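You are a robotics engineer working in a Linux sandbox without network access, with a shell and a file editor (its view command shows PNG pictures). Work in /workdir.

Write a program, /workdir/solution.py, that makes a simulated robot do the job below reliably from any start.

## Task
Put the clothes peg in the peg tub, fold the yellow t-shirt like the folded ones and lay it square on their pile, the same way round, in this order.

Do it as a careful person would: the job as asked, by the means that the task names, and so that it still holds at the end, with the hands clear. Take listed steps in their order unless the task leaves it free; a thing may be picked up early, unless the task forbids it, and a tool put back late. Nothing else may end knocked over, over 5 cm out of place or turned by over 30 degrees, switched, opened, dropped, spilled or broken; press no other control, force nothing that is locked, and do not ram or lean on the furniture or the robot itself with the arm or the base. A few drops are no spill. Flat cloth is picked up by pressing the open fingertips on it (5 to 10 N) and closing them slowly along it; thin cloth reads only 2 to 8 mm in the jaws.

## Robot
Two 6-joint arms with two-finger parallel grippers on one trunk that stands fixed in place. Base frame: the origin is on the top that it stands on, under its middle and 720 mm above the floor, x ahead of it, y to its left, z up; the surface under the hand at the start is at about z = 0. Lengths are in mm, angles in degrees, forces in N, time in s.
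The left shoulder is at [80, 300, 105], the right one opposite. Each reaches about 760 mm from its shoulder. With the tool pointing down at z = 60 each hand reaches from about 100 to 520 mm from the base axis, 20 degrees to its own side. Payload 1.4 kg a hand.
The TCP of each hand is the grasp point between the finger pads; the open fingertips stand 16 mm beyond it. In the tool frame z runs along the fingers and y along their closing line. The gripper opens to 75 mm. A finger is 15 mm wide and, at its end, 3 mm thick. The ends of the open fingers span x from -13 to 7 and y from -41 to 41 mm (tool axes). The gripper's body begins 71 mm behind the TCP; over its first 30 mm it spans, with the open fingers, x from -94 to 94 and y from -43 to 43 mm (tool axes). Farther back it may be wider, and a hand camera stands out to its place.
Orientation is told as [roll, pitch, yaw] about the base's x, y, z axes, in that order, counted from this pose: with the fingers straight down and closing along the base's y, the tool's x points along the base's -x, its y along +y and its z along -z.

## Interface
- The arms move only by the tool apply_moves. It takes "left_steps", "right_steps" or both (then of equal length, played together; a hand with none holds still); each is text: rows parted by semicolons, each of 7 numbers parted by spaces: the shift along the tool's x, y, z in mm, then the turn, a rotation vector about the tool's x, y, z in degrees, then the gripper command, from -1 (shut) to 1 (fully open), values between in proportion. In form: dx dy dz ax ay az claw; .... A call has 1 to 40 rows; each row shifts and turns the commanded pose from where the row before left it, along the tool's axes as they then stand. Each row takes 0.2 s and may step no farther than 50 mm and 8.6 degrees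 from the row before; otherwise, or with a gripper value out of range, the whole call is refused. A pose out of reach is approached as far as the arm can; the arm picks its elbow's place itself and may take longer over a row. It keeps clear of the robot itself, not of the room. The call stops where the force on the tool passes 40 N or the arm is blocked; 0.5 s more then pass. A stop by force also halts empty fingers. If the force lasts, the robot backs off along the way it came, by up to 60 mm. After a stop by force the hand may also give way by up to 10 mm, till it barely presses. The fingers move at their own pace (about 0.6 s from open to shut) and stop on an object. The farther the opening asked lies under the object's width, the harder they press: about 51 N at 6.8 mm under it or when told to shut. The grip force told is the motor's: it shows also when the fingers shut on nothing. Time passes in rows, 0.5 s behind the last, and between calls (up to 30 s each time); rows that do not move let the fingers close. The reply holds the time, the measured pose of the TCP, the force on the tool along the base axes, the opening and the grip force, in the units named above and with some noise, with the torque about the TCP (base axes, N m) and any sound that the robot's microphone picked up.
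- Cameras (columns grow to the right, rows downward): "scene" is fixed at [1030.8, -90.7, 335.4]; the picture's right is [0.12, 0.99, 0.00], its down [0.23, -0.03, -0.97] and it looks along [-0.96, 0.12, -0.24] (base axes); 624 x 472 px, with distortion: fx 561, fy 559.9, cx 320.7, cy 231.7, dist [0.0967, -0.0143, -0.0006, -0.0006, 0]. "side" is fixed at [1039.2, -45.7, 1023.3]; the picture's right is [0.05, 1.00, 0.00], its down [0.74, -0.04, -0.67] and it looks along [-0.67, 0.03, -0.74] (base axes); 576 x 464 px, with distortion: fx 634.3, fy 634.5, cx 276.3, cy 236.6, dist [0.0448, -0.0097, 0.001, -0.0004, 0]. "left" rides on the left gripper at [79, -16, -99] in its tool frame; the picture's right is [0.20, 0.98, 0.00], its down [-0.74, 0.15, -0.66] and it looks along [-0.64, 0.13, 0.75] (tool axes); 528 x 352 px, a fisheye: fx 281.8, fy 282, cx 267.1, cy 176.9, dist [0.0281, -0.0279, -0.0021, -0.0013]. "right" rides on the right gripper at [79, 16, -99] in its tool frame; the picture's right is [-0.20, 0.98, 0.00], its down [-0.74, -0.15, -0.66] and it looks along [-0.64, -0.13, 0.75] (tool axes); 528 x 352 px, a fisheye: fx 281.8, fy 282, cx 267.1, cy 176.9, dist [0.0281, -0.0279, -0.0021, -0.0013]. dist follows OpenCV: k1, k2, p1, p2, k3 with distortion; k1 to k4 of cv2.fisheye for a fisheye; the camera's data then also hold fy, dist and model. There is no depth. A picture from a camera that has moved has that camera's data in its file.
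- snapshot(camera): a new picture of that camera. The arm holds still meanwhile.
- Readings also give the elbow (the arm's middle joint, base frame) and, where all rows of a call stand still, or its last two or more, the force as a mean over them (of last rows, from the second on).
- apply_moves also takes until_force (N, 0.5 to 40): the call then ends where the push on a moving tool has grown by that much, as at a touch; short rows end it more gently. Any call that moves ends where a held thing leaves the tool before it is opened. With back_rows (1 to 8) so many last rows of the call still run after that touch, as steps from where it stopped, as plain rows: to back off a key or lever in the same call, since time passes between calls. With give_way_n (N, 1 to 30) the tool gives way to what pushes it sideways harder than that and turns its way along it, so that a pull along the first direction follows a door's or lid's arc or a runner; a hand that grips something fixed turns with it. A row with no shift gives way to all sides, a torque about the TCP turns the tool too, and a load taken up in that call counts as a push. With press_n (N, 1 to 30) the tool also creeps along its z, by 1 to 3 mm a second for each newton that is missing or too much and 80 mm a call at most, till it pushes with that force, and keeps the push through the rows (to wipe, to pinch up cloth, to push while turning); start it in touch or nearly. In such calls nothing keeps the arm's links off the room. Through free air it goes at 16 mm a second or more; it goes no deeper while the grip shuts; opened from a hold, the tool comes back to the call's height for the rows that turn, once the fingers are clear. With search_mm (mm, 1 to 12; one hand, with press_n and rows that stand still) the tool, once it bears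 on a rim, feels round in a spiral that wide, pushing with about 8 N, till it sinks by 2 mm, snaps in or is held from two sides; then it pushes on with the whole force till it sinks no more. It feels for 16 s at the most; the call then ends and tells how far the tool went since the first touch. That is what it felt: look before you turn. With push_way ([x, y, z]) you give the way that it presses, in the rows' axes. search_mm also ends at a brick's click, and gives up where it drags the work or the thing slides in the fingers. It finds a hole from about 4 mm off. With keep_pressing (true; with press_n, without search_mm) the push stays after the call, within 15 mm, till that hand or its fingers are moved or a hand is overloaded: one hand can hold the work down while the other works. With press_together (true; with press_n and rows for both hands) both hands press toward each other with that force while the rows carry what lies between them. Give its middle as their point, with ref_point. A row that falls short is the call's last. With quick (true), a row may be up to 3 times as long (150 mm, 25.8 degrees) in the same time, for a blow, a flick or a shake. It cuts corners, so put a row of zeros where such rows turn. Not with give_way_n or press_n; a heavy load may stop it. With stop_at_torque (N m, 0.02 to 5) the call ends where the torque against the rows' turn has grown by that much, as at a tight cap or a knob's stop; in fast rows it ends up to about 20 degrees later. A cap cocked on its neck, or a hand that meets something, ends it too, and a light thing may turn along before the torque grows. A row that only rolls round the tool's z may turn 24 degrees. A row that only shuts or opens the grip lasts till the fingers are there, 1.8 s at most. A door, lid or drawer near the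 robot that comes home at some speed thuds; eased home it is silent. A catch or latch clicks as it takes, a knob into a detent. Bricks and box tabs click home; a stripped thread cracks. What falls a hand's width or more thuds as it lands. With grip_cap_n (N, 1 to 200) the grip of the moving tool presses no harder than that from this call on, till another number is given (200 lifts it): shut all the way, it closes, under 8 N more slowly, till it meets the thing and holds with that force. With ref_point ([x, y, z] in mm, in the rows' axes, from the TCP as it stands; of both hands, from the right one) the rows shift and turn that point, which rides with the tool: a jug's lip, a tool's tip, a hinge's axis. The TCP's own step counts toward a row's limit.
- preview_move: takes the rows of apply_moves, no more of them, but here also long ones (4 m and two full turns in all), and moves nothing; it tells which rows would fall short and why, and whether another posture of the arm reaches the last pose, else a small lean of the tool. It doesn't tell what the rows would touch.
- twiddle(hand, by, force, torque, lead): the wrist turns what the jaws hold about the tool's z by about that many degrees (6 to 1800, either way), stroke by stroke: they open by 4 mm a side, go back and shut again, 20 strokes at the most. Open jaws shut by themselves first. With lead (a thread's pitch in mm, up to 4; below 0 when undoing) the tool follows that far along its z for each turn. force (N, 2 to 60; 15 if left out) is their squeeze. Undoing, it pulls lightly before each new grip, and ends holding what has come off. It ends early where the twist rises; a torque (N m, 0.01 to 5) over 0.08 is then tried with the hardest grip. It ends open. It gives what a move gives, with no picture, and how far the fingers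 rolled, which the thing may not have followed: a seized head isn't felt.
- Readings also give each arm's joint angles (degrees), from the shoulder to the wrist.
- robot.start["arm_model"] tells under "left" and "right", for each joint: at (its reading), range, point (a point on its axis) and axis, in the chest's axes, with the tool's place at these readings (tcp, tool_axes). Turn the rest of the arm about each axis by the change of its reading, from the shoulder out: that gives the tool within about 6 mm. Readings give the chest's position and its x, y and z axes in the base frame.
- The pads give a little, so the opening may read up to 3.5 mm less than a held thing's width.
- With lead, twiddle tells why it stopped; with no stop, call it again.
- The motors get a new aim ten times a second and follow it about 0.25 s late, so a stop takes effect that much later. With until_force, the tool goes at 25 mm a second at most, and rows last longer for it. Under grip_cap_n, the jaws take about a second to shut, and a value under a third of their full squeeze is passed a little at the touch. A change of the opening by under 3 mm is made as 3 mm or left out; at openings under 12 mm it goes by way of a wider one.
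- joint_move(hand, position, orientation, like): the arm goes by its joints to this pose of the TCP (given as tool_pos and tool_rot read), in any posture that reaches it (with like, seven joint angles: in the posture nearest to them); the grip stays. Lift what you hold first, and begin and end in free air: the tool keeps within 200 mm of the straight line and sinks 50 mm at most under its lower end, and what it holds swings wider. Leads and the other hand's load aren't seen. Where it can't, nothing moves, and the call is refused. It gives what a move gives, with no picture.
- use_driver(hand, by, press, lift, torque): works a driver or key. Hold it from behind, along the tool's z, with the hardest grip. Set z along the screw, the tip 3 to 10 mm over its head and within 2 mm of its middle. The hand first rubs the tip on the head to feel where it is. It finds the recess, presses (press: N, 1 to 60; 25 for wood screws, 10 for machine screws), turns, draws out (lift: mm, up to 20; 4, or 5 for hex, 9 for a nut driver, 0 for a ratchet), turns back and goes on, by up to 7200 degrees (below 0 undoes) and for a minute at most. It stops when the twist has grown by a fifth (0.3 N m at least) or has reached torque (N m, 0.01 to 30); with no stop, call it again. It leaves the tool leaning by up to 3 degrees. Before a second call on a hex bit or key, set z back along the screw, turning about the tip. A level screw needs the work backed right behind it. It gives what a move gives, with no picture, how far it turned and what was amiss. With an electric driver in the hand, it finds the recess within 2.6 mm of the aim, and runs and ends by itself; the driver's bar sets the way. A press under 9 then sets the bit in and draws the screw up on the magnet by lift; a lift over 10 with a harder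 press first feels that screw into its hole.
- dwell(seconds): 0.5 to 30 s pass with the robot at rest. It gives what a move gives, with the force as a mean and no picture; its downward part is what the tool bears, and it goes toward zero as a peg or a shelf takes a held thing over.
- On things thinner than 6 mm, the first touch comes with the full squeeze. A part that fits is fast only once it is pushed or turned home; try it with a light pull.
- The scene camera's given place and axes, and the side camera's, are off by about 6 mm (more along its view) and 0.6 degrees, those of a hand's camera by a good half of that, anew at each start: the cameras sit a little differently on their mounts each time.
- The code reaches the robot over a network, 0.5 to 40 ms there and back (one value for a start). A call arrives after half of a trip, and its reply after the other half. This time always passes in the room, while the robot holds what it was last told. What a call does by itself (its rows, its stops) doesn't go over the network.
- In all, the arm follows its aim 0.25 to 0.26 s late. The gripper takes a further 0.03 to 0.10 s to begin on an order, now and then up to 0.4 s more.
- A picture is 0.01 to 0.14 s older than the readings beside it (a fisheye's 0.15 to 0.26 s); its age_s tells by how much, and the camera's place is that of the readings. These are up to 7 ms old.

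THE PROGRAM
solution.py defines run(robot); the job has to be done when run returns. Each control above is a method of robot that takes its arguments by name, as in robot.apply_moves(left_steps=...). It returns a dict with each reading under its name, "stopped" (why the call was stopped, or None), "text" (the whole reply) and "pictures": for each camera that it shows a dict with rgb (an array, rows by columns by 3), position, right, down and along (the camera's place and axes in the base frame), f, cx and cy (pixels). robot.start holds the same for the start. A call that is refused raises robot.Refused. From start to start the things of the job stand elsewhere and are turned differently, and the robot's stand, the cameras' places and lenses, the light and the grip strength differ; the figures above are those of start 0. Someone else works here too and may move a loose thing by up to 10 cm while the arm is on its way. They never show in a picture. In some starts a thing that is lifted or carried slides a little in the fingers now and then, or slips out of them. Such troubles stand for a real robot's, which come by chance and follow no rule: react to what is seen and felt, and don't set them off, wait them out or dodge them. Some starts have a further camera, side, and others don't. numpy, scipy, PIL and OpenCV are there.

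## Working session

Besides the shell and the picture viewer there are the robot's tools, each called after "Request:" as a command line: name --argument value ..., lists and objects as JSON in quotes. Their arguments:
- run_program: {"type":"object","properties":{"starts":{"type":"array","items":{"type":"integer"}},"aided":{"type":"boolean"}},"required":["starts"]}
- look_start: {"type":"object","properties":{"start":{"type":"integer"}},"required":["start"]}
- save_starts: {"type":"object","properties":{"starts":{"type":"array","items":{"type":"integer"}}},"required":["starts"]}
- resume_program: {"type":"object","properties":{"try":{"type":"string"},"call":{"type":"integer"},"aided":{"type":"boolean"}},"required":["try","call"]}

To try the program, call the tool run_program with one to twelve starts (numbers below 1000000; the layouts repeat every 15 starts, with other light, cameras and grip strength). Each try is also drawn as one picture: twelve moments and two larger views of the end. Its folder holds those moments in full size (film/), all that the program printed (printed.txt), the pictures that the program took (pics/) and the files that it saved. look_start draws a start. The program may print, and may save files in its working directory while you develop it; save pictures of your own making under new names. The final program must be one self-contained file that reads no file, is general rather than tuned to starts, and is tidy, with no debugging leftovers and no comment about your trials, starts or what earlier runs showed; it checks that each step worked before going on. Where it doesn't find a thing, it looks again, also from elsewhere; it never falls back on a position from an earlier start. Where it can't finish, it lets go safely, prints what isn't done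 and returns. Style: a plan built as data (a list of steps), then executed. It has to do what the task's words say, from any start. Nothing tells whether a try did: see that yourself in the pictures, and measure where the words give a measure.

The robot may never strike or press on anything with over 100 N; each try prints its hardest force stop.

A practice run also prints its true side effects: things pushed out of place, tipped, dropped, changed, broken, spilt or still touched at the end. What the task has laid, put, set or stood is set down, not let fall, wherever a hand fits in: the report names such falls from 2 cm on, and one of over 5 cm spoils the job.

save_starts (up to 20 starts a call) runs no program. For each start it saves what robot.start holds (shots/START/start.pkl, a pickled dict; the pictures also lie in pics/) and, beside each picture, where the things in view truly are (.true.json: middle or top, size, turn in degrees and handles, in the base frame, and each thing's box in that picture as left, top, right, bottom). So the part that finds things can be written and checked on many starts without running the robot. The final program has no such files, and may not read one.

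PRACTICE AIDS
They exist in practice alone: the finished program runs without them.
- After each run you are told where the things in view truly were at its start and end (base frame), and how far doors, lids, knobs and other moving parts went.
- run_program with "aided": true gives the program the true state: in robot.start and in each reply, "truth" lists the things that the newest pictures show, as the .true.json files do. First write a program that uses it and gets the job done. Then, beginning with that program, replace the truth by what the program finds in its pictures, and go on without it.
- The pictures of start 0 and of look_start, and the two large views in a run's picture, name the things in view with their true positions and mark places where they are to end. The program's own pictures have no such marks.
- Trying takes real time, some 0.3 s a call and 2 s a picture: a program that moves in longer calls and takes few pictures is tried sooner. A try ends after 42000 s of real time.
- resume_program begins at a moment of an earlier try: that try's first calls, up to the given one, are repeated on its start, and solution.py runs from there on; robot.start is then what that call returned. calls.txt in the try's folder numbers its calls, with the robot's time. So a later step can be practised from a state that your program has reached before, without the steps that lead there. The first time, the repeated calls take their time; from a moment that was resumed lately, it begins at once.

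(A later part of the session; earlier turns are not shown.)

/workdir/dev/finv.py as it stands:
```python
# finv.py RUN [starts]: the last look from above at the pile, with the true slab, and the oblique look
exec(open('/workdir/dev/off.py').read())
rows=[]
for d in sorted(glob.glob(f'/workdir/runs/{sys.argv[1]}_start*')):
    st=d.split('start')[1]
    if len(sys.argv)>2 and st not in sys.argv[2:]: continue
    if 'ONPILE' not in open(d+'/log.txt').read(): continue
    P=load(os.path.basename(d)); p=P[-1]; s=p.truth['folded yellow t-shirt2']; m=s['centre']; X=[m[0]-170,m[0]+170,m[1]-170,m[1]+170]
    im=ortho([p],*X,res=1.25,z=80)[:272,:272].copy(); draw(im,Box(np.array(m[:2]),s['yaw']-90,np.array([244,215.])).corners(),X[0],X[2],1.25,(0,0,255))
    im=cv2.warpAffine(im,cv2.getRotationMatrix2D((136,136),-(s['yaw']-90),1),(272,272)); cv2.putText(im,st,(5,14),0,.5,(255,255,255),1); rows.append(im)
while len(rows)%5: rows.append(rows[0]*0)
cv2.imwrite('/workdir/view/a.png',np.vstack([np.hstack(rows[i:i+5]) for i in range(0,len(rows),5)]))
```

Request:
run_program --starts '[256,271,262,277,269,284,265,280,295,250,260,267]' --aided true

```text
start 256: the program ran to its end; ended at 411 s after 309 calls; force stops 0; side effects: none; picture: runs/080_start256/film.png
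truly, at the start (base frame, mm): clothes peg middle [396.0, -100.0, 9.0], turned 107.0 degrees; tub top [283.0, -115.0, 4.0], turned -83.0 degrees; yellow t-shirt middle [275.0, 207.0, 26.0], its own corners (two of the hem, then the upper outer ends) [[329.0, 232.0, 6.0], [304.0, 184.0, 2.0], [264.0, 240.0, 1.0], [281.0, 61.0, 7.0]], the middle of its top edge [236.0, 167.0, 2.0], 20% lying open; peg tub middle [283.0, -115.0, 25.0], turned -83.0 degrees; folded yellow t-shirt middle [253.0, 509.0, 31.0], turned 116.0 degrees; folded yellow t-shirt middle [256.0, 515.0, 52.0], turned 115.0 degrees; folded yellow t-shirt middle [255.0, 517.0, 10.0], turned 113.0 degrees; chute plate middle [425.0, -585.0, 35.0], turned 90.0 degrees; coin plate middle [365.0, -585.0, 38.0], turned 90.0 degrees; price sign middle [313.0, -585.0, 48.0], turned 90.0 degrees; parts block middle [333.0, -585.0, 24.0], turned 90.0 degrees; centre rod middle [260.0, -585.0, 70.0], turned 90.0 degrees; dosing wheel middle [163.0, -585.0, 21.0], turned 90.0 degrees; coin box middle [342.0, -711.0, 51.0], turned 105.0 degrees
truly, at the end (base frame, mm): clothes peg middle [281.0, -122.0, 13.0], turned 6.0 degrees; tub top [282.0, -121.0, 4.0], turned -83.0 degrees; yellow t-shirt middle [264.0, 34.0, 15.0], its own corners (two of the hem, then the upper outer ends) [[193.0, 2.0, 15.0], [180.0, 64.0, 16.0], [247.0, 2.0, 29.0], [251.0, 48.0, 8.0]], the middle of its top edge [151.0, 29.0, 10.0], 26% lying open; peg tub middle [282.0, -121.0, 25.0], turned -83.0 degrees; folded yellow t-shirt middle [256.0, 515.0, 52.0], turned 115.0 degrees; folded yellow t-shirt middle [253.0, 509.0, 31.0], turned 116.0 degrees

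start 271: the program ran to its end; ended at 307 s after 230 calls; force stops 0; side effects: none; picture: runs/080_start271/film.png
truly, at the start (base frame, mm): clothes peg middle [396.0, -100.0, 9.0], turned 107.0 degrees; tub top [283.0, -115.0, 4.0], turned -83.0 degrees; yellow t-shirt middle [275.0, 207.0, 26.0], its own corners (two of the hem, then the upper outer ends) [[329.0, 232.0, 6.0], [304.0, 184.0, 2.0], [264.0, 240.0, 1.0], [281.0, 61.0, 7.0]], the middle of its top edge [236.0, 167.0, 2.0], 20% lying open; peg tub middle [283.0, -115.0, 25.0], turned -83.0 degrees; folded yellow t-shirt middle [253.0, 509.0, 31.0], turned 116.0 degrees; folded yellow t-shirt middle [256.0, 515.0, 52.0], turned 115.0 degrees; folded yellow t-shirt middle [255.0, 517.0, 10.0], turned 113.0 degrees; chute plate middle [425.0, -585.0, 35.0], turned 90.0 degrees; coin plate middle [365.0, -585.0, 38.0], turned 90.0 degrees; price sign middle [313.0, -585.0, 48.0], turned 90.0 degrees; parts block middle [333.0, -585.0, 24.0], turned 90.0 degrees; centre rod middle [260.0, -585.0, 70.0], turned 90.0 degrees; coin box middle [342.0, -711.0, 51.0], turned 105.0 degrees
truly, at the end (base frame, mm): clothes peg middle [281.0, -119.0, 13.0], turned 4.0 degrees; tub top [283.0, -114.0, 4.0], turned -84.0 degrees; yellow t-shirt middle [264.0, 503.0, 76.0], its own corners (two of the hem, then the upper outer ends) [[214.0, 441.0, 66.0], [186.0, 514.0, 71.0], [242.0, 459.0, 75.0], [301.0, 522.0, 67.0]], the middle of its top edge [167.0, 430.0, 65.0], 27% lying open; folded yellow t-shirt middle [259.0, 496.0, 52.0], turned 117.0 degrees; folded yellow t-shirt middle [257.0, 490.0, 31.0], turned 118.0 degrees; folded yellow t-shirt middle [258.0, 497.0, 10.0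], turned 116.0 degrees; centre rod middle [260.0, -585.0, 70.0], turned 90.0 degrees; price sign middle [313.0, -585.0, 48.0], turned 90.0 degrees; coin plate middle [365.0, -585.0, 38.0], turned 90.0 degrees; parts block middle [333.0, -585.0, 24.0], turned 90.0 degrees; chute plate middle [425.0, -585.0, 35.0], turned 90.0 degrees; dosing wheel middle [163.0, -585.0, 21.0], turned 90.0 degrees; coin box middle [342.0, -711.0, 51.0], turned 105.0 degrees; domed lid middle [198.0, -715.0, 24.0], turned 90.0 degrees

start 262: the program ran to its end; ended at 496 s after 377 calls; force stops 0; side effects: none; picture: runs/080_start262/film.png
truly, at the start (base frame, mm): clothes peg middle [348.0, -465.0, 9.0], turned -73.0 degrees; tub top [266.0, -316.0, 4.0], turned 75.0 degrees; yellow t-shirt middle [206.0, -28.0, 26.0], its own corners (two of the hem, then the upper outer ends) [[264.0, -13.0, 6.0], [231.0, -56.0, 2.0], [201.0, 6.0, 1.0], [188.0, -173.0, 7.0]], the middle of its top edge [161.0, -61.0, 2.0], 20% lying open; folded yellow t-shirt middle [285.0, 341.0, 52.0], turned 65.0 degrees; folded yellow t-shirt middle [280.0, 337.0, 31.0], turned 66.0 degrees; folded yellow t-shirt middle [287.0, 339.0, 10.0], turned 64.0 degrees; centre rod middle [260.0, -785.0, 70.0], turned 90.0 degrees; dosing wheel middle [163.0, -785.0, 21.0], turned 90.0 degrees; parts block middle [333.0, -785.0, 24.0], turned 90.0 degrees; domed lid middle [198.0, -915.0, 24.0], turned 90.0 degrees; peg tub middle [266.0, -316.0, 25.0], turned 75.0 degrees; coin box middle [342.0, -911.0, 51.0], turned 105.0 degrees
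truly, at the end (base frame, mm): clothes peg middle [266.0, -310.0, 13.0], turned -15.0 degrees; tub top [264.0, -311.0, 4.0], turned 74.0 degrees; yellow t-shirt middle [303.0, 331.0, 76.0], its own corners (two of the hem, then the upper outer ends) [[200.0, 338.0, 69.0], [235.0, 405.0, 74.0], [332.0, 322.0, 72.0], [283.0, 335.0, 67.0]], the middle of its top edge [205.0, 391.0, 70.0], 28% lying open; folded yellow t-shirt middle [297.0, 332.0, 52.0], turned 64.0 degrees; folded yellow t-shirt middle [295.0, 334.0, 31.0], turned 65.0 degrees; folded yellow t-shirt middle [300.0, 333.0, 10.0], turned 63.0 degrees; peg tub middle [264.0, -311.0, 25.0], turned 74.0 degrees
truly, parts that move: window handle turns from 0 (shut) to 90 (open) degrees: 0 at the start, 0 to 0 on the way, 0 at the end

start 277: the program ran to its end; ended at 495 s after 374 calls; force stops 0; side effects: none; picture: runs/080_start277/film.png
truly, at the start (base frame, mm): clothes peg middle [348.0, -465.0, 9.0], turned -73.0 degrees; tub top [266.0, -316.0, 4.0], turned 75.0 degrees; yellow t-shirt middle [206.0, -28.0, 26.0], its own corners (two of the hem, then the upper outer ends) [[264.0, -13.0, 6.0], [231.0, -56.0, 2.0], [201.0, 6.0, 1.0], [188.0, -173.0, 7.0]], the middle of its top edge [161.0, -61.0, 2.0], 20% lying open; folded yellow t-shirt middle [285.0, 341.0, 52.0], turned 65.0 degrees; folded yellow t-shirt middle [280.0, 337.0, 31.0], turned 66.0 degrees; folded yellow t-shirt middle [287.0, 339.0, 10.0], turned 64.0 degrees; centre rod middle [260.0, -785.0, 70.0], turned 90.0 degrees; dosing wheel middle [163.0, -785.0, 21.0], turned 90.0 degrees; price sign middle [313.0, -785.0, 48.0], turned 90.0 degrees; parts block middle [333.0, -785.0, 24.0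], turned 90.0 degrees; coin plate middle [365.0, -785.0, 38.0], turned 90.0 degrees; chute plate middle [425.0, -785.0, 35.0], turned 90.0 degrees; domed lid middle [198.0, -915.0, 24.0], turned 90.0 degrees; peg tub middle [266.0, -316.0, 25.0], turned 75.0 degrees; coin box middle [342.0, -911.0, 51.0], turned 105.0 degrees
truly, at the end (base frame, mm): clothes peg middle [260.0, -315.0, 13.0], turned -15.0 degrees; tub top [262.0, -315.0, 4.0], turned 75.0 degrees; yellow t-shirt middle [300.0, 328.0, 76.0], its own corners (two of the hem, then the upper outer ends) [[219.0, 326.0, 70.0], [255.0, 376.0, 69.0], [260.0, 334.0, 86.0], [323.0, 342.0, 67.0]], the middle of its top edge [182.0, 380.0, 62.0], 27% lying open; folded yellow t-shirt middle [293.0, 328.0, 52.0], turned 63.0 degrees; folded yellow t-shirt middle [291.0, 330.0, 31.0], turned 64.0 degrees; folded yellow t-shirt middle [297.0, 330.0, 10.0], turned 63.0 degrees; peg tub middle [262.0, -315.0, 25.0], turned 75.0 degrees
truly, parts that move: window handle turns from 0 (shut) to 90 (open) degrees: 0 at the start, 0 to 0 on the way, 0 at the end

start 269: the program ran to its end; ended at 378 s after 291 calls; force stops 0; side effects: st pile was pushed out of place; picture: runs/080_start269/film.png
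truly, at the start (base frame, mm): clothes peg middle [390.0, -262.0, 9.0], turned -143.0 degrees; tub top [250.0, -352.0, 4.0], turned -83.0 degrees; yellow t-shirt middle [203.0, -73.0, 26.0], its own corners (two of the hem, then the upper outer ends) [[261.0, -60.0, 6.0], [227.0, -102.0, 2.0], [199.0, -39.0, 1.0], [180.0, -218.0, 7.0]], the middle of its top edge [157.0, -105.0, 2.0], 20% lying open; folded yellow t-shirt middle [323.0, 239.0, 52.0], turned 94.0 degrees; folded yellow t-shirt middle [316.0, 229.0, 31.0], turned 96.0 degrees; folded yellow t-shirt middle [320.0, 238.0, 10.0], turned 93.0 degrees; peg tub middle [250.0, -352.0, 25.0], turned -83.0 degrees
truly, at the end (base frame, mm): clothes peg middle [254.0, -353.0, 14.0], turned -174.0 degrees; tub top [250.0, -354.0, 6.0], turned -83.0 degrees; yellow t-shirt middle [264.0, -49.0, 10.0], its own corners (two of the hem, then the upper outer ends) [[231.0, 253.0, 2.0], [286.0, 11.0, 2.0], [214.0, -321.0, 1.0], [430.0, 52.0, 2.0]], the middle of its top edge [317.0, -200.0, 2.0], 44% lying open; folded yellow t-shirt middle [319.0, 392.0, 52.0], turned 84.0 degrees; folded yellow t-shirt middle [314.0, 390.0, 31.0], turned 86.0 degrees; folded yellow t-shirt middle [318.0, 394.0, 10.0], turned 84.0 degrees; peg tub middle [250.0, -355.0, 27.0], turned -83.0 degrees

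start 284: the program ran to its end; ended at 318 s after 235 calls; force stops 0; side effects: none; picture: runs/080_start284/film.png
truly, at the start (base frame, mm): clothes peg middle [390.0, -262.0, 9.0], turned -143.0 degrees; tub top [250.0, -352.0, 4.0], turned -83.0 degrees; yellow t-shirt middle [203.0, -73.0, 26.0], its own corners (two of the hem, then the upper outer ends) [[261.0, -60.0, 6.0], [227.0, -102.0, 2.0], [199.0, -39.0, 1.0], [180.0, -218.0, 7.0]], the middle of its top edge [157.0, -105.0, 2.0], 20% lying open; folded yellow t-shirt middle [323.0, 239.0, 52.0], turned 94.0 degrees; folded yellow t-shirt middle [316.0, 229.0, 31.0], turned 96.0 degrees; folded yellow t-shirt middle [320.0, 238.0, 10.0], turned 93.0 degrees; peg tub middle [250.0, -352.0, 25.0], turned -83.0 degrees
truly, at the end (base frame, mm): clothes peg middle [256.0, -359.0, 13.0], turned -174.0 degrees; tub top [249.0, -361.0, 4.0], turned -83.0 degrees; yellow t-shirt middle [311.0, 227.0, 76.0], its own corners (two of the hem, then the upper outer ends) [[237.0, 194.0, 68.0], [244.0, 246.0, 69.0], [294.0, 226.0, 87.0], [338.0, 214.0, 68.0]], the middle of its top edge [183.0, 239.0, 63.0], 27% lying open; folded yellow t-shirt middle [302.0, 229.0, 52.0], turned 94.0 degrees; folded yellow t-shirt middle [294.0, 230.0, 31.0], turned 95.0 degrees; folded yellow t-shirt middle [298.0, 234.0, 10.0], turned 93.0 degrees; peg tub middle [249.0, -361.0, 25.0], turned -83.0 degrees

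start 265: the program ran to its end; ended at 367 s after 292 calls; force stops 0; side effects: none; picture: runs/080_start265/film.png
truly, at the start (base frame, mm): clothes peg middle [374.0, -14.0, 9.0], turned 114.0 degrees; tub top [228.0, -201.0, 4.0], turned 34.0 degrees; yellow t-shirt middle [216.0, 217.0, 26.0], its own corners (two of the hem, then the upper outer ends) [[264.0, 251.0, 6.0], [249.0, 200.0, 2.0], [199.0, 247.0, 1.0], [250.0, 75.0, 7.0]], the middle of its top edge [185.0, 170.0, 2.0], 20% lying open; peg tub middle [228.0, -201.0, 25.0], turned 34.0 degrees; chute plate middle [375.0, -535.0, 35.0], turned 90.0 degrees; coin plate middle [315.0, -535.0, 38.0], turned 90.0 degrees; parts block middle [283.0, -535.0, 24.0], turned 90.0 degrees; price sign middle [263.0, -535.0, 48.0], turned 90.0 degrees; centre rod middle [210.0, -535.0, 70.0], turned 90.0 degrees; dosing wheel middle [113.0, -535.0, 21.0], turned 90.0 degrees; coin box middle [292.0, -661.0, 51.0], turned 105.0 degrees; folded yellow t-shirt middle [173.0, 626.0, 31.0], turned 88.0 degrees; folded yellow t-shirt middle [177.0, 630.0, 52.0], turned 87.0 degrees; folded yellow t-shirt middle [179.0, 634.0, 10.0], turned 86.0 degrees
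truly, at the end (base frame, mm): clothes peg middle [227.0, -201.0, 16.0], turned 34.0 degrees; tub top [224.0, -202.0, 7.0], turned 34.0 degrees; yellow t-shirt middle [229.0, 28.0, 12.0], its own corners (two of the hem, then the upper outer ends) [[375.0, -154.0, 2.0], [382.0, 188.0, 12.0], [234.0, 274.0, 1.0], [140.0, -197.0, 7.0]], the middle of its top edge [239.0, 34.0, 6.0], 49% lying open; peg tub middle [224.0, -203.0, 28.0], turned 34.0 degrees; price sign middle [263.0, -535.0, 48.0], turned 90.0 degrees; coin plate middle [315.0, -535.0, 38.0], turned 90.0 degrees; chute plate middle [375.0, -535.0, 35.0], turned 90.0 degrees; centre rod middle [210.0, -535.0, 70.0], turned 90.0 degrees

start 280: the program ran to its end; ended at 358 s after 281 calls; force stops 0; side effects: none; picture: runs/080_start280/film.png
truly, at the start (base frame, mm): clothes peg middle [374.0, -14.0, 9.0], turned 114.0 degrees; tub top [228.0, -201.0, 4.0], turned 34.0 degrees; yellow t-shirt middle [216.0, 217.0, 26.0], its own corners (two of the hem, then the upper outer ends) [[264.0, 251.0, 6.0], [249.0, 200.0, 2.0], [199.0, 247.0, 1.0], [250.0, 75.0, 7.0]], the middle of its top edge [185.0, 170.0, 2.0], 20% lying open; peg tub middle [228.0, -201.0, 25.0], turned 34.0 degrees; chute plate middle [375.0, -535.0, 35.0], turned 90.0 degrees; coin plate middle [315.0, -535.0, 38.0], turned 90.0 degrees; parts block middle [283.0, -535.0, 24.0], turned 90.0 degrees; price sign middle [263.0, -535.0, 48.0], turned 90.0 degrees; dosing wheel middle [113.0, -535.0, 21.0], turned 90.0 degrees; coin box middle [292.0, -661.0, 51.0], turned 105.0 degrees; folded yellow t-shirt middle [173.0, 626.0, 31.0], turned 88.0 degrees; folded yellow t-shirt middle [177.0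, 630.0, 52.0], turned 87.0 degrees; folded yellow t-shirt middle [179.0, 634.0, 10.0], turned 86.0 degrees
truly, at the end (base frame, mm): clothes peg middle [224.0, -204.0, 18.0], turned 40.0 degrees; tub top [224.0, -203.0, 10.0], turned 36.0 degrees; yellow t-shirt middle [227.0, 2.0, 11.0], its own corners (two of the hem, then the upper outer ends) [[400.0, 169.0, 2.0], [377.0, -181.0, 8.0], [137.0, -226.0, 1.0], [197.0, 261.0, 7.0]], the middle of its top edge [132.0, 20.0, 2.0], 55% lying open; peg tub middle [225.0, -205.0, 31.0], turned 36.0 degrees; price sign middle [263.0, -535.0, 48.0], turned 90.0 degrees; coin plate middle [315.0, -535.0, 38.0], turned 90.0 degrees

start 295: the program ran to its end; ended at 327 s after 246 calls; force stops 0; side effects: none; picture: runs/080_start295/film.png
truly, at the start (base frame, mm): clothes peg middle [374.0, -14.0, 9.0], turned 114.0 degrees; tub top [228.0, -201.0, 4.0], turned 34.0 degrees; yellow t-shirt middle [216.0, 217.0, 26.0], its own corners (two of the hem, then the upper outer ends) [[264.0, 251.0, 6.0], [249.0, 200.0, 2.0], [199.0, 247.0, 1.0], [250.0, 75.0, 7.0]], the middle of its top edge [185.0, 170.0, 2.0], 20% lying open; peg tub middle [228.0, -201.0, 25.0], turned 34.0 degrees; chute plate middle [375.0, -535.0, 35.0], turned 90.0 degrees; coin plate middle [315.0, -535.0, 38.0], turned 90.0 degrees; parts block middle [283.0, -535.0, 24.0], turned 90.0 degrees; price sign middle [263.0, -535.0, 48.0], turned 90.0 degrees; centre rod middle [210.0, -535.0, 70.0], turned 90.0 degrees; dosing wheel middle [113.0, -535.0, 21.0], turned 90.0 degrees; coin box middle [292.0, -661.0, 51.0], turned 105.0 degrees; folded yellow t-shirt middle [173.0, 626.0, 31.0], turned 88.0 degrees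; folded yellow t-shirt middle [177.0, 630.0, 52.0], turned 87.0 degrees; folded yellow t-shirt middle [179.0, 634.0, 10.0], turned 86.0 degrees
truly, at the end (base frame, mm): clothes peg middle [225.0, -200.0, 13.0], turned 36.0 degrees; tub top [223.0, -201.0, 4.0], turned 33.0 degrees; yellow t-shirt middle [188.0, 620.0, 75.0], its own corners (two of the hem, then the upper outer ends) [[90.0, 582.0, 68.0], [100.0, 663.0, 75.0], [198.0, 595.0, 67.0], [227.0, 525.0, 70.0]], the middle of its top edge [63.0, 635.0, 69.0], 29% lying open; folded yellow t-shirt middle [173.0, 619.0, 52.0], turned 91.0 degrees; folded yellow t-shirt middle [166.0, 624.0, 31.0], turned 92.0 degrees; folded yellow t-shirt middle [168.0, 630.0, 10.0], turned 92.0 degrees; centre rod middle [210.0, -535.0, 70.0], turned 90.0 degrees; price sign middle [263.0, -535.0, 48.0], turned 90.0 degrees; coin plate middle [315.0, -535.0, 38.0], turned 90.0 degrees; chute plate middle [375.0, -535.0, 35.0], turned 90.0 degrees; parts block middle [283.0, -535.0, 24.0], turned 90.0 degrees; coin box middle [292.0, -661.0, 51.0], turned 105.0 degrees; dosing wheel middle [113.0, -535.0, 21.0], turned 90.0 degrees; domed lid middle [148.0, -665.0, 24.0], turned 90.0 degrees

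start 250: the program ran to its end; ended at 506 s after 379 calls; force stops 0; side effects: none; picture: runs/080_start250/film.png
truly, at the start (base frame, mm): clothes peg middle [374.0, -14.0, 9.0], turned 114.0 degrees; tub top [228.0, -201.0, 4.0], turned 34.0 degrees; yellow t-shirt middle [216.0, 217.0, 26.0], its own corners (two of the hem, then the upper outer ends) [[264.0, 251.0, 6.0], [249.0, 200.0, 2.0], [199.0, 247.0, 1.0], [250.0, 75.0, 7.0]], the middle of its top edge [185.0, 170.0, 2.0], 20% lying open; peg tub middle [228.0, -201.0, 25.0], turned 34.0 degrees; chute plate middle [375.0, -535.0, 35.0], turned 90.0 degrees; coin plate middle [315.0, -535.0, 38.0], turned 90.0 degrees; parts block middle [283.0, -535.0, 24.0], turned 90.0 degrees; price sign middle [263.0, -535.0, 48.0], turned 90.0 degrees; dosing wheel middle [113.0, -535.0, 21.0], turned 90.0 degrees; coin box middle [292.0, -661.0, 51.0], turned 105.0 degrees; folded yellow t-shirt middle [173.0, 626.0, 31.0], turned 88.0 degrees; folded yellow t-shirt middle [177.0, 630.0, 52.0], turned 87.0 degrees; folded yellow t-shirt middle [179.0, 634.0, 10.0], turned 86.0 degrees
truly, at the end (base frame, mm): clothes peg middle [221.0, -201.0, 15.0], turned 28.0 degrees; tub top [222.0, -201.0, 6.0], turned 33.0 degrees; yellow t-shirt middle [270.0, 23.0, 12.0], its own corners (two of the hem, then the upper outer ends) [[416.0, -13.0, 5.0], [138.0, -156.0, 1.0], [413.0, -127.0, 1.0], [272.0, 288.0, 13.0]], the middle of its top edge [340.0, 144.0, 2.0], 41% lying open; folded yellow t-shirt middle [164.0, 621.0, 52.0], turned 95.0 degrees; folded yellow t-shirt middle [160.0, 625.0, 31.0], turned 96.0 degrees; folded yellow t-shirt middle [162.0, 630.0, 10.0], turned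 96.0 degrees; coin plate middle [315.0, -535.0, 38.0], turned 90.0 degrees; chute plate middle [375.0, -535.0, 35.0], turned 90.0 degrees; parts block middle [283.0, -535.0, 24.0], turned 90.0 degrees; coin box middle [292.0, -661.0, 51.0], turned 105.0 degrees; dosing wheel middle [113.0, -535.0, 21.0], turned 90.0 degrees; domed lid middle [148.0, -665.0, 24.0], turned 90.0 degrees

start 260: the program ran to its end; ended at 304 s after 224 calls; force stops 0; side effects: none; picture: runs/080_start260/film.png
truly, at the start (base frame, mm): clothes peg middle [381.0, -64.0, 9.0], turned -85.0 degrees; tub top [251.0, -104.0, 4.0], turned -49.0 degrees; yellow t-shirt middle [300.0, 264.0, 26.0], its own corners (two of the hem, then the upper outer ends) [[357.0, 282.0, 6.0], [326.0, 238.0, 2.0], [294.0, 299.0, 1.0], [287.0, 119.0, 7.0]], the middle of its top edge [256.0, 230.0, 2.0], 20% lying open; price sign middle [363.0, -535.0, 48.0], turned 90.0 degrees; coin plate middle [415.0, -535.0, 38.0], turned 90.0 degrees; parts block middle [383.0, -535.0, 24.0], turned 90.0 degrees; centre rod middle [310.0, -535.0, 70.0], turned 90.0 degrees; peg tub middle [251.0, -104.0, 25.0], turned -49.0 degrees; chute plate middle [475.0, -535.0, 35.0], turned 90.0 degrees; dosing wheel middle [213.0, -535.0, 21.0], turned 90.0 degrees; folded yellow t-shirt middle [211.0, 564.0, 31.0], turned 121.0 degrees; folded yellow t-shirt middle [213.0, 570.0, 52.0], turned 120.0 degrees; folded yellow t-shirt middle [213.0, 572.0, 10.0], turned 118.0 degrees; coin box middle [392.0, -661.0, 51.0], turned 105.0 degrees; domed lid middle [248.0, -665.0, 24.0], turned 90.0 degrees
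truly, at the end (base frame, mm): clothes peg middle [258.0, -101.0, 13.0], turned -139.0 degrees; tub top [253.0, -99.0, 4.0], turned -49.0 degrees; yellow t-shirt middle [242.0, 588.0, 76.0], its own corners (two of the hem, then the upper outer ends) [[188.0, 523.0, 78.0], [146.0, 596.0, 68.0], [263.0, 586.0, 67.0], [327.0, 522.0, 72.0]], the middle of its top edge [136.0, 539.0, 67.0], 28% lying open; folded yellow t-shirt middle [225.0, 578.0, 52.0], turned 119.0 degrees; folded yellow t-shirt middle [223.0, 572.0, 31.0], turned 120.0 degrees; folded yellow t-shirt middle [224.0, 577.0, 10.0], turned 118.0 degrees; centre rod middle [310.0, -535.0, 70.0], turned 90.0 degrees; price sign middle [363.0, -535.0, 48.0], turned 90.0 degrees; dosing wheel middle [213.0, -535.0, 21.0], turned 90.0 degrees; coin plate middle [415.0, -535.0, 38.0], turned 90.0 degrees; parts block middle [383.0, -535.0, 24.0], turned 90.0 degrees; chute plate middle [475.0, -535.0, 35.0], turned 90.0 degrees; domed lid middle [248.0, -665.0, 24.0], turned 90.0 degrees; coin box middle [392.0, -661.0, 51.0], turned 105.0 degrees
truly, parts that move: window handle turns from 0 (shut) to 90 (open) degrees: 0 at the start, 0 to 0 on the way, 0 at the end

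start 267: the program ran to its end; ended at 297 s after 220 calls; force stops 0; side effects: none; picture: runs/080_start267/film.png
truly, at the start (base frame, mm): clothes peg middle [420.0, -144.0, 9.0], turned -140.0 degrees; tub top [239.0, -137.0, 4.0], turned 77.0 degrees; yellow t-shirt middle [257.0, 174.0, 26.0], its own corners (two of the hem, then the upper outer ends) [[303.0, 212.0, 6.0], [292.0, 160.0, 2.0], [238.0, 203.0, 1.0], [302.0, 35.0, 7.0]], the middle of its top edge [230.0, 126.0, 2.0], 20% lying open; peg tub middle [239.0, -137.0, 25.0], turned 77.0 degrees; price sign middle [363.0, -535.0, 48.0], turned 90.0 degrees; coin plate middle [415.0, -535.0, 38.0], turned 90.0 degrees; parts block middle [383.0, -535.0, 24.0], turned 90.0 degrees; centre rod middle [310.0, -535.0, 70.0], turned 90.0 degrees; chute plate middle [475.0, -535.0, 35.0], turned 90.0 degrees; dosing wheel middle [213.0, -535.0, 21.0], turned 90.0 degrees; folded yellow t-shirt middle [204.0, 546.0, 31.0], turned 112.0 degrees; folded yellow t-shirt middle [208.0, 552.0, 52.0], turned 111.0 degrees; folded yellow t-shirt middle [207.0, 551.0, 10.0], turned 109.0 degrees; coin box middle [392.0, -661.0, 51.0], turned 105.0 degrees; domed lid middle [248.0, -665.0, 24.0], turned 90.0 degrees
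truly, at the end (base frame, mm): clothes peg middle [240.0, -138.0, 13.0], turned -106.0 degrees; tub top [240.0, -137.0, 4.0], turned 76.0 degrees; yellow t-shirt middle [231.0, 549.0, 74.0], its own corners (two of the hem, then the upper outer ends) [[152.0, 483.0, 66.0], [149.0, 559.0, 73.0], [227.0, 504.0, 74.0], [229.0, 562.0, 67.0]], the middle of its top edge [118.0, 509.0, 67.0], 27% lying open; folded yellow t-shirt middle [210.0, 537.0, 52.0], turned 110.0 degrees; folded yellow t-shirt middle [207.0, 531.0, 31.0], turned 110.0 degrees; folded yellow t-shirt middle [209.0, 535.0, 10.0], turned 108.0 degrees; centre rod middle [310.0, -535.0, 70.0], turned 90.0 degrees; price sign middle [363.0, -535.0, 48.0], turned 90.0 degrees; dosing wheel middle [213.0, -535.0, 21.0], turned 90.0 degrees; coin plate middle [415.0, -535.0, 38.0], turned 90.0 degrees; parts block middle [383.0, -535.0, 24.0], turned 90.0 degrees; chute plate middle [475.0, -535.0, 35.0], turned 90.0 degrees; domed lid middle [248.0, -665.0, 24.0], turned 90.0 degrees; coin box middle [392.0, -661.0, 51.0], turned 105.0 degrees
truly, parts that move: window handle turns from 0 (shut) to 90 (open) degrees: 0 at the start, 0 to 0 on the way, 0 at the end
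```

```bash
cd /workdir; python3 dev/sum2.py 080 | sed -e 's/own \[\[[-0-9,]*\],\[[-0-9,]*\],\[[-0-9,]*\],\[[-0-9,]*\]\] //' | cut -c1-520; python3 dev/finv.py 080
```

```text
250 L10 0:- s531 d322 1:Efh s341 n(3.5,409,3.9) #fold <P: variant 1> n(2.5,413,7.3) 
     7:pack [224,212] out [-19,11] badge [21,0] under 234 top 49.0 wide 222 puck 10.5 neck [-117,-5] <the hands didn't catch all layers of the f> 
     7:pack [215,215] out [-19,9] badge [18,-2] under 234 top 53.0 wide 229 puck 9.2 neck [-109,-1] <the hands didn't catch all layers of the f> 
     7:pack [215,215] out [-18,14] badge [19,0] under 234 top 58.0 wide 234 puck 8.5 neck [-107,2] <the hands didn't catch all layers of the f> 
     7:pack [209,215] out [-19,16] badge [19,3] under 234 top 68.0 wide 237 puck 11.4 neck [-104,6] <the folded t-shirt isn't of the size of th> 8:-f <the right hand caught no cloth.> 9:-f !nip-reach <a move was cut short (out of reach).> !recover-reach 10:- s340 s505 d242 11:Ef ENOUGH scene [[-105,-772],[175,-776],[88,-344],[15,-351]] neck [134,-491] top 50.0 7936
256 L1 0:- s544 d340 1:Efh s322 n(1.7,464,3.5) #fold <P: variant 1> n(1.2,464,4.1) 
     7:pack [238,202] out [-16,6] badge [44,-10] under 236 top 43.0 wide 212 puck 9.0 neck [-91,-14] <the folded t-shirt's front doesn't lie squ> 8:-f s393 s562 d272 9:E (s7S3) s542 d356 10:Eh s330 n(-9.5,464,4.0) #fold <P: variant 0> n(-0.5,460,6.7) 
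     16:pack [224,218] out [-19,14] badge [7,9] under 236 top 49.0 wide 241 puck 16.1 neck [-108,9] <the folded t-shirt isn't of the size of th> 17:-f ENOUGH 8033
260 L5 0:- s544 d344 1:Efh s324 n(-4.2,472,1.2) #fold <P: variant 1> n(-0.7,429,50.9) 
     6:pack [228,220] out [-22,10] badge [36,8] under 222 top 44.0 wide 237 puck 7.2 neck [-99,17] 
     ONPILE rim [-117,-116] [123,116] out 12 rect [5,4] -1 [227,214] badge [33,9] puck 9.2 was [36,8] |true neck [-95,7] top 96.0 slab [0,3] 1
     scene [[-117,73],[-80,-103],[112,-105],[115,109]] neck [-97,9] top 96.0 [22 5063
262 L7 0:- s542 d356 1:Efh s336 n(-0.1,466,4.1) #fold <P: variant 0> n(-3.1,459,6.5) 
     7:pack [233,215] out [-21,15] badge [3,-8] under 220 top 42.0 wide 224 puck 12.8 neck [-115,2] <the folded t-shirt's collar doesn't lie sm> 8:-f s392 s501 d274 9:E (s21S26) s513 d368 10:Eh s340 n(2.1,465,4.1) #fold <P: variant 1> n(-0.9,460,7.9) 
     16:pack [230,214] out [-18,5] badge [27,9] under 236 top 42.0 wide 222 puck 8.3 neck [-110,10] 
     ONPILE rim [-123,-117] [115,114] out 12 rect [-1,-1] 0 [222,217] badge [18,6] puck 9.5 was [27,9] |true neck [-108,12] top 102.0 slab [-2,-2] 1
     scene [[-111,-98],[101,-110],[102,113],[-93,107]] neck [-109,13] top 102.0  7715
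265 L10 0:- s515 d236 1:E (h22H40) s368 s548 d252 2:Ef (H16h24) s357 s344 n(-0.2,412,6.4) #fold <P: variant 1> n(-3.5,424,10.7) 
     8:pack [223,247] out [-26,10] badge [24,8] under 236 top 44.0 wide 260 puck 7.6 neck [-113,17] <the folded t-shirt isn't of the size of th> 9:-f s402 s483 d244 10:E (s8S15) s538 d346 !draw_on-reach 11:Eh ENOUGH 6902
267 L12 0:- s524 d326 1:Efh s316 n(-1.4,489,4.0) #fold <P: variant 1> n(-2.1,475,7.2) 
     6:pack [233,206] out [-16,6] badge [35,12] under 236 top 47.0 wide 217 puck 7.0 neck [-99,3] 
     ONPILE rim [-118,-115] [125,112] out 10 rect [4,1] 4 [232,212] badge [29,15] puck 8.0 was [35,11] |true neck [-96,4] top 95.0 slab [-6,-6] 3
     scene [[-84,106],[-101,-78],[127,-90],[118,109]] neck [-96,5] top 95.0 [209 4980
269 L14 0:- s539 d340 1:Eh s338 n(9.4,474,4.3) #fold <P: variant 0> n(-2.3,464,9.1) 
     7:pack [222,203] out [-12,10] badge [18,10] under 230 top 48.0 wide 211 puck 13.2 neck [-101,13] <the folded t-shirt's collar doesn't lie sm> 8:-f s355 s491 d264 9:E (h1S37) s451 s593 d338 10:Eh ENOUGH <the pile doesn't stand where it should.> <the pile doesn't stand where it should.> <the pile doesn't stand where it should.> scene [[-81,-147],[-42,-718],[36,-691],[143,-315]] neck [60,-589] top 34.0  6654
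271 L1 0:- s549 d326 1:Efh s321 n(8.5,471,3.4) #fold <P: variant 0> n(-2.5,463,4.6) 
     7:pack [221,199] out [-8,11] badge [20,-11] under 235 top 43.0 wide 208 puck 8.2 neck [-113,-18] 
     ONPILE rim [-128,-108] [118,107] out 14 rect [-1,1] 2 [229,206] badge [13,-15] puck 7.9 was [20,-11] |true neck [-112,-17] top 103.0 slab [-5,-2] 2
     scene [[-101,105],[-105,-92],[110,-92],[109,98]] neck [-112,-17] top 103.0  5258
277 L7 0:- s555 d344 1:Eh s324 n(0.3,464,4.3) #fold <P: variant 1> n(-0.2,457,5.8) 
     7:pack [225,209] out [-13,24] badge [25,0] under 236 top 52.0 wide 234 puck 8.9 neck [-112,6] <something sticks out of the folded t-shirt> 8:-f s389 s501 d260 9:E (s18S38) s522 d332 10:Eh s333 n(8.1,473,5.0) #fold <P: variant 0> n(-2.4,464,8.1) 
     16:pack [231,211] out [-18,11] badge [14,-6] under 232 top 42.0 wide 224 puck 11.1 neck [-118,-4] 
     ONPILE rim [-131,-104] [119,113] out 17 rect [-3,2] 3 [235,202] badge [6,-3] puck 11.3 was [14,-6] |true neck [-123,-3] top 104.0 slab [-1,-1] 1
     scene [[-110,-92],[112,-82],[107,106],[-106,83]] neck [-123,-4] top 104.0 [ 8308
280 L10 0:- s553 d270 1:E (s19S16) s529 d354 2:Eh s341 n(-4.3,413,3.5) #fold <P: variant 1> n(-3.1,414,6.5) 
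     8:pack [231,222] out [-24,13] badge [32,-23] under 234 top 51.0 wide 240 puck 9.4 neck [-115,-26] <the folded t-shirt isn't of the size of th> 9:-f <the right hand caught no cloth.> 10:-f <the t-shirt isn't to be seen.> 11:- s395 s549 d358 12:Eh ENOUGH 7233
284 L14 0:- s548 d342 1:Eh s324 n(-5.9,466,5.3) #fold <P: variant 0> n(0.4,465,7.7) 
     7:pack [228,208] out [-14,12] badge [13,8] under 228 top 46.0 wide 217 puck 8.7 neck [-109,32] 
     ONPILE rim [-133,-113] [120,106] out 17 rect [-2,-2] 0 [234,209] badge [7,1] puck 9.7 was [13,8] |true neck [-118,19] top 104.0 slab [-2,0] 2
     scene [[-103,98],[-110,-93],[96,-112],[116,98]] neck [-118,18] top 104.0 [2 4925
295 L10 0:- s551 d336 !draw_on-reach 1:Efh s326 n(3.4,411,4.2) #fold <P: variant 0> n(-1.9,420,8.2) 
     7:pack [234,218] out [-22,5] badge [30,15] under 235 top 53.0 wide 227 puck 8.8 neck [-111,15] 
     ONPILE rim [-122,-124] [123,119] out 18 rect [4,-1] 2 [231,228] badge [27,16] puck 14.1 was [30,15] |true neck [-108,17] top 105.0 slab [-4,1] 2
     scene [[-118,80],[-99,-92],[108,-111],[116,111]] neck [-110,18] top 104.0 [ 5281
```

View /workdir/view/a.png

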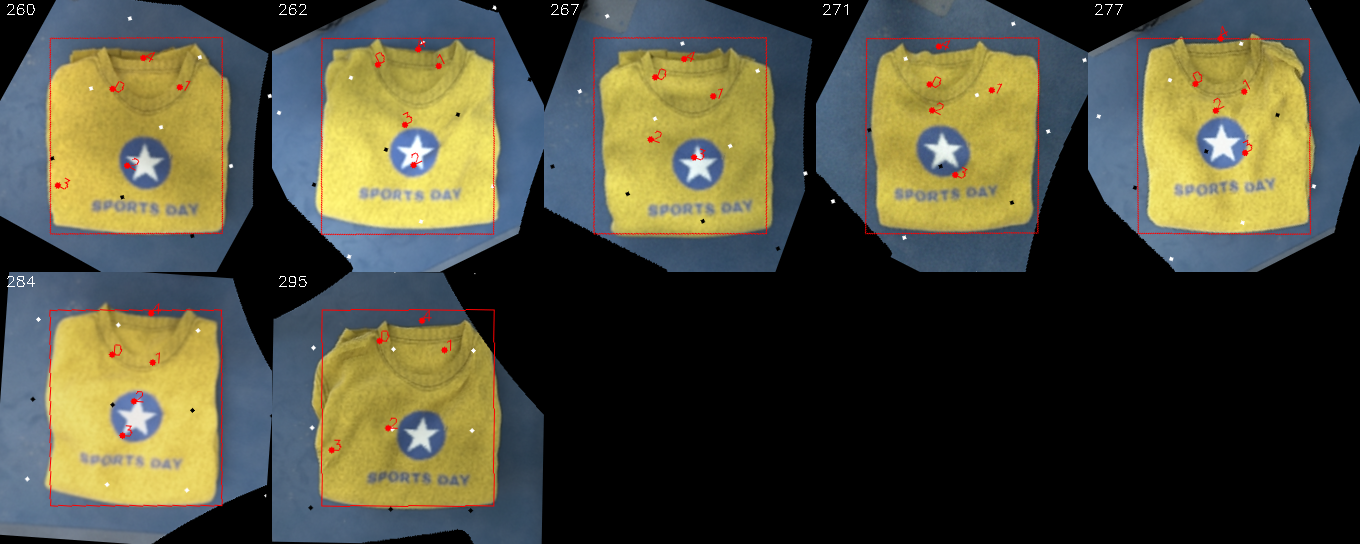

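```bash
cd /workdir; ls; ls dev dev/src; wc dev/src/*.py; ls runs | tail -20
```

```text
dev
pics
runs
shots
solution.py
start0
view
dev:
afterhem.py
cam.py
chk1.py
dbg.py
ends_set.py
finv.py
gripstat.py
harness.py
headstat.py
hemstat.py
kin.py
landstat.py
lastv.py
laystat.py
lint.py
looks.py
mk.py
mk2.py
mock.py
mont.py
off.py
old
onp.py
packs.py
packset.pkl
packset.py
pick.py
pk.py
policy.py
prefold.py
pv.py
raw.py
rows.py
seq.py
show.py
smoke.py
src
src_075
src_077
strips.py
sub.py
sum.sh
sum2.py
survey_runs.pkl
t1.py
t_24.py
t_appr.py
t_cal.py
t_cal2.py
t_cal3.py
t_ends.py
t_feat.py
t_find.py
t_fit.py
t_hem.py
t_ik.py
t_lie.py
t_mock.py
t_neck.py
t_neck2.py
t_neck3.py
t_path.py
t_peg.py
t_pile.py
t_pose.py
t_puck.py
t_push.py
t_skew.py
t_smooth.py
t_smooth2.py
t_smooth3.py
t_stance.py
t_star.py
t_table.py
t_width.py
top.py
v3.sh
x0.py
x1.py
x2.py
x2_side.py
x3.py
x4.py
x5.py
x6.py
x7.py
x8.py

dev/src:
a_geo.py
b_hands.py
c_calib.py
d_vision.py
e_shirt.py
f_job.py
g_spread.py
h_fold.py
i_pile.py
j_plan.py
   299   1706  14210 dev/src/a_geo.py
   216   1257  10949 dev/src/b_hands.py
   124    795   6563 dev/src/c_calib.py
   177    909   7664 dev/src/d_vision.py
   118    788   6837 dev/src/e_shirt.py
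   307   1880  15433 dev/src/f_job.py
   290   1905  14089 dev/src/g_spread.py
   120    883   6432 dev/src/h_fold.py
   289   1884  14986 dev/src/i_pile.py
    81    385   3314 dev/src/j_plan.py
  2021  12392 100477 total
077_start235
077_start237
077_start239
077_start241
077_start250
077_start254
078_start237
079_start237
080_start250
080_start256
080_start260
080_start262
080_start265
080_start267
080_start269
080_start271
080_start277
080_start280
080_start284
080_start295
```

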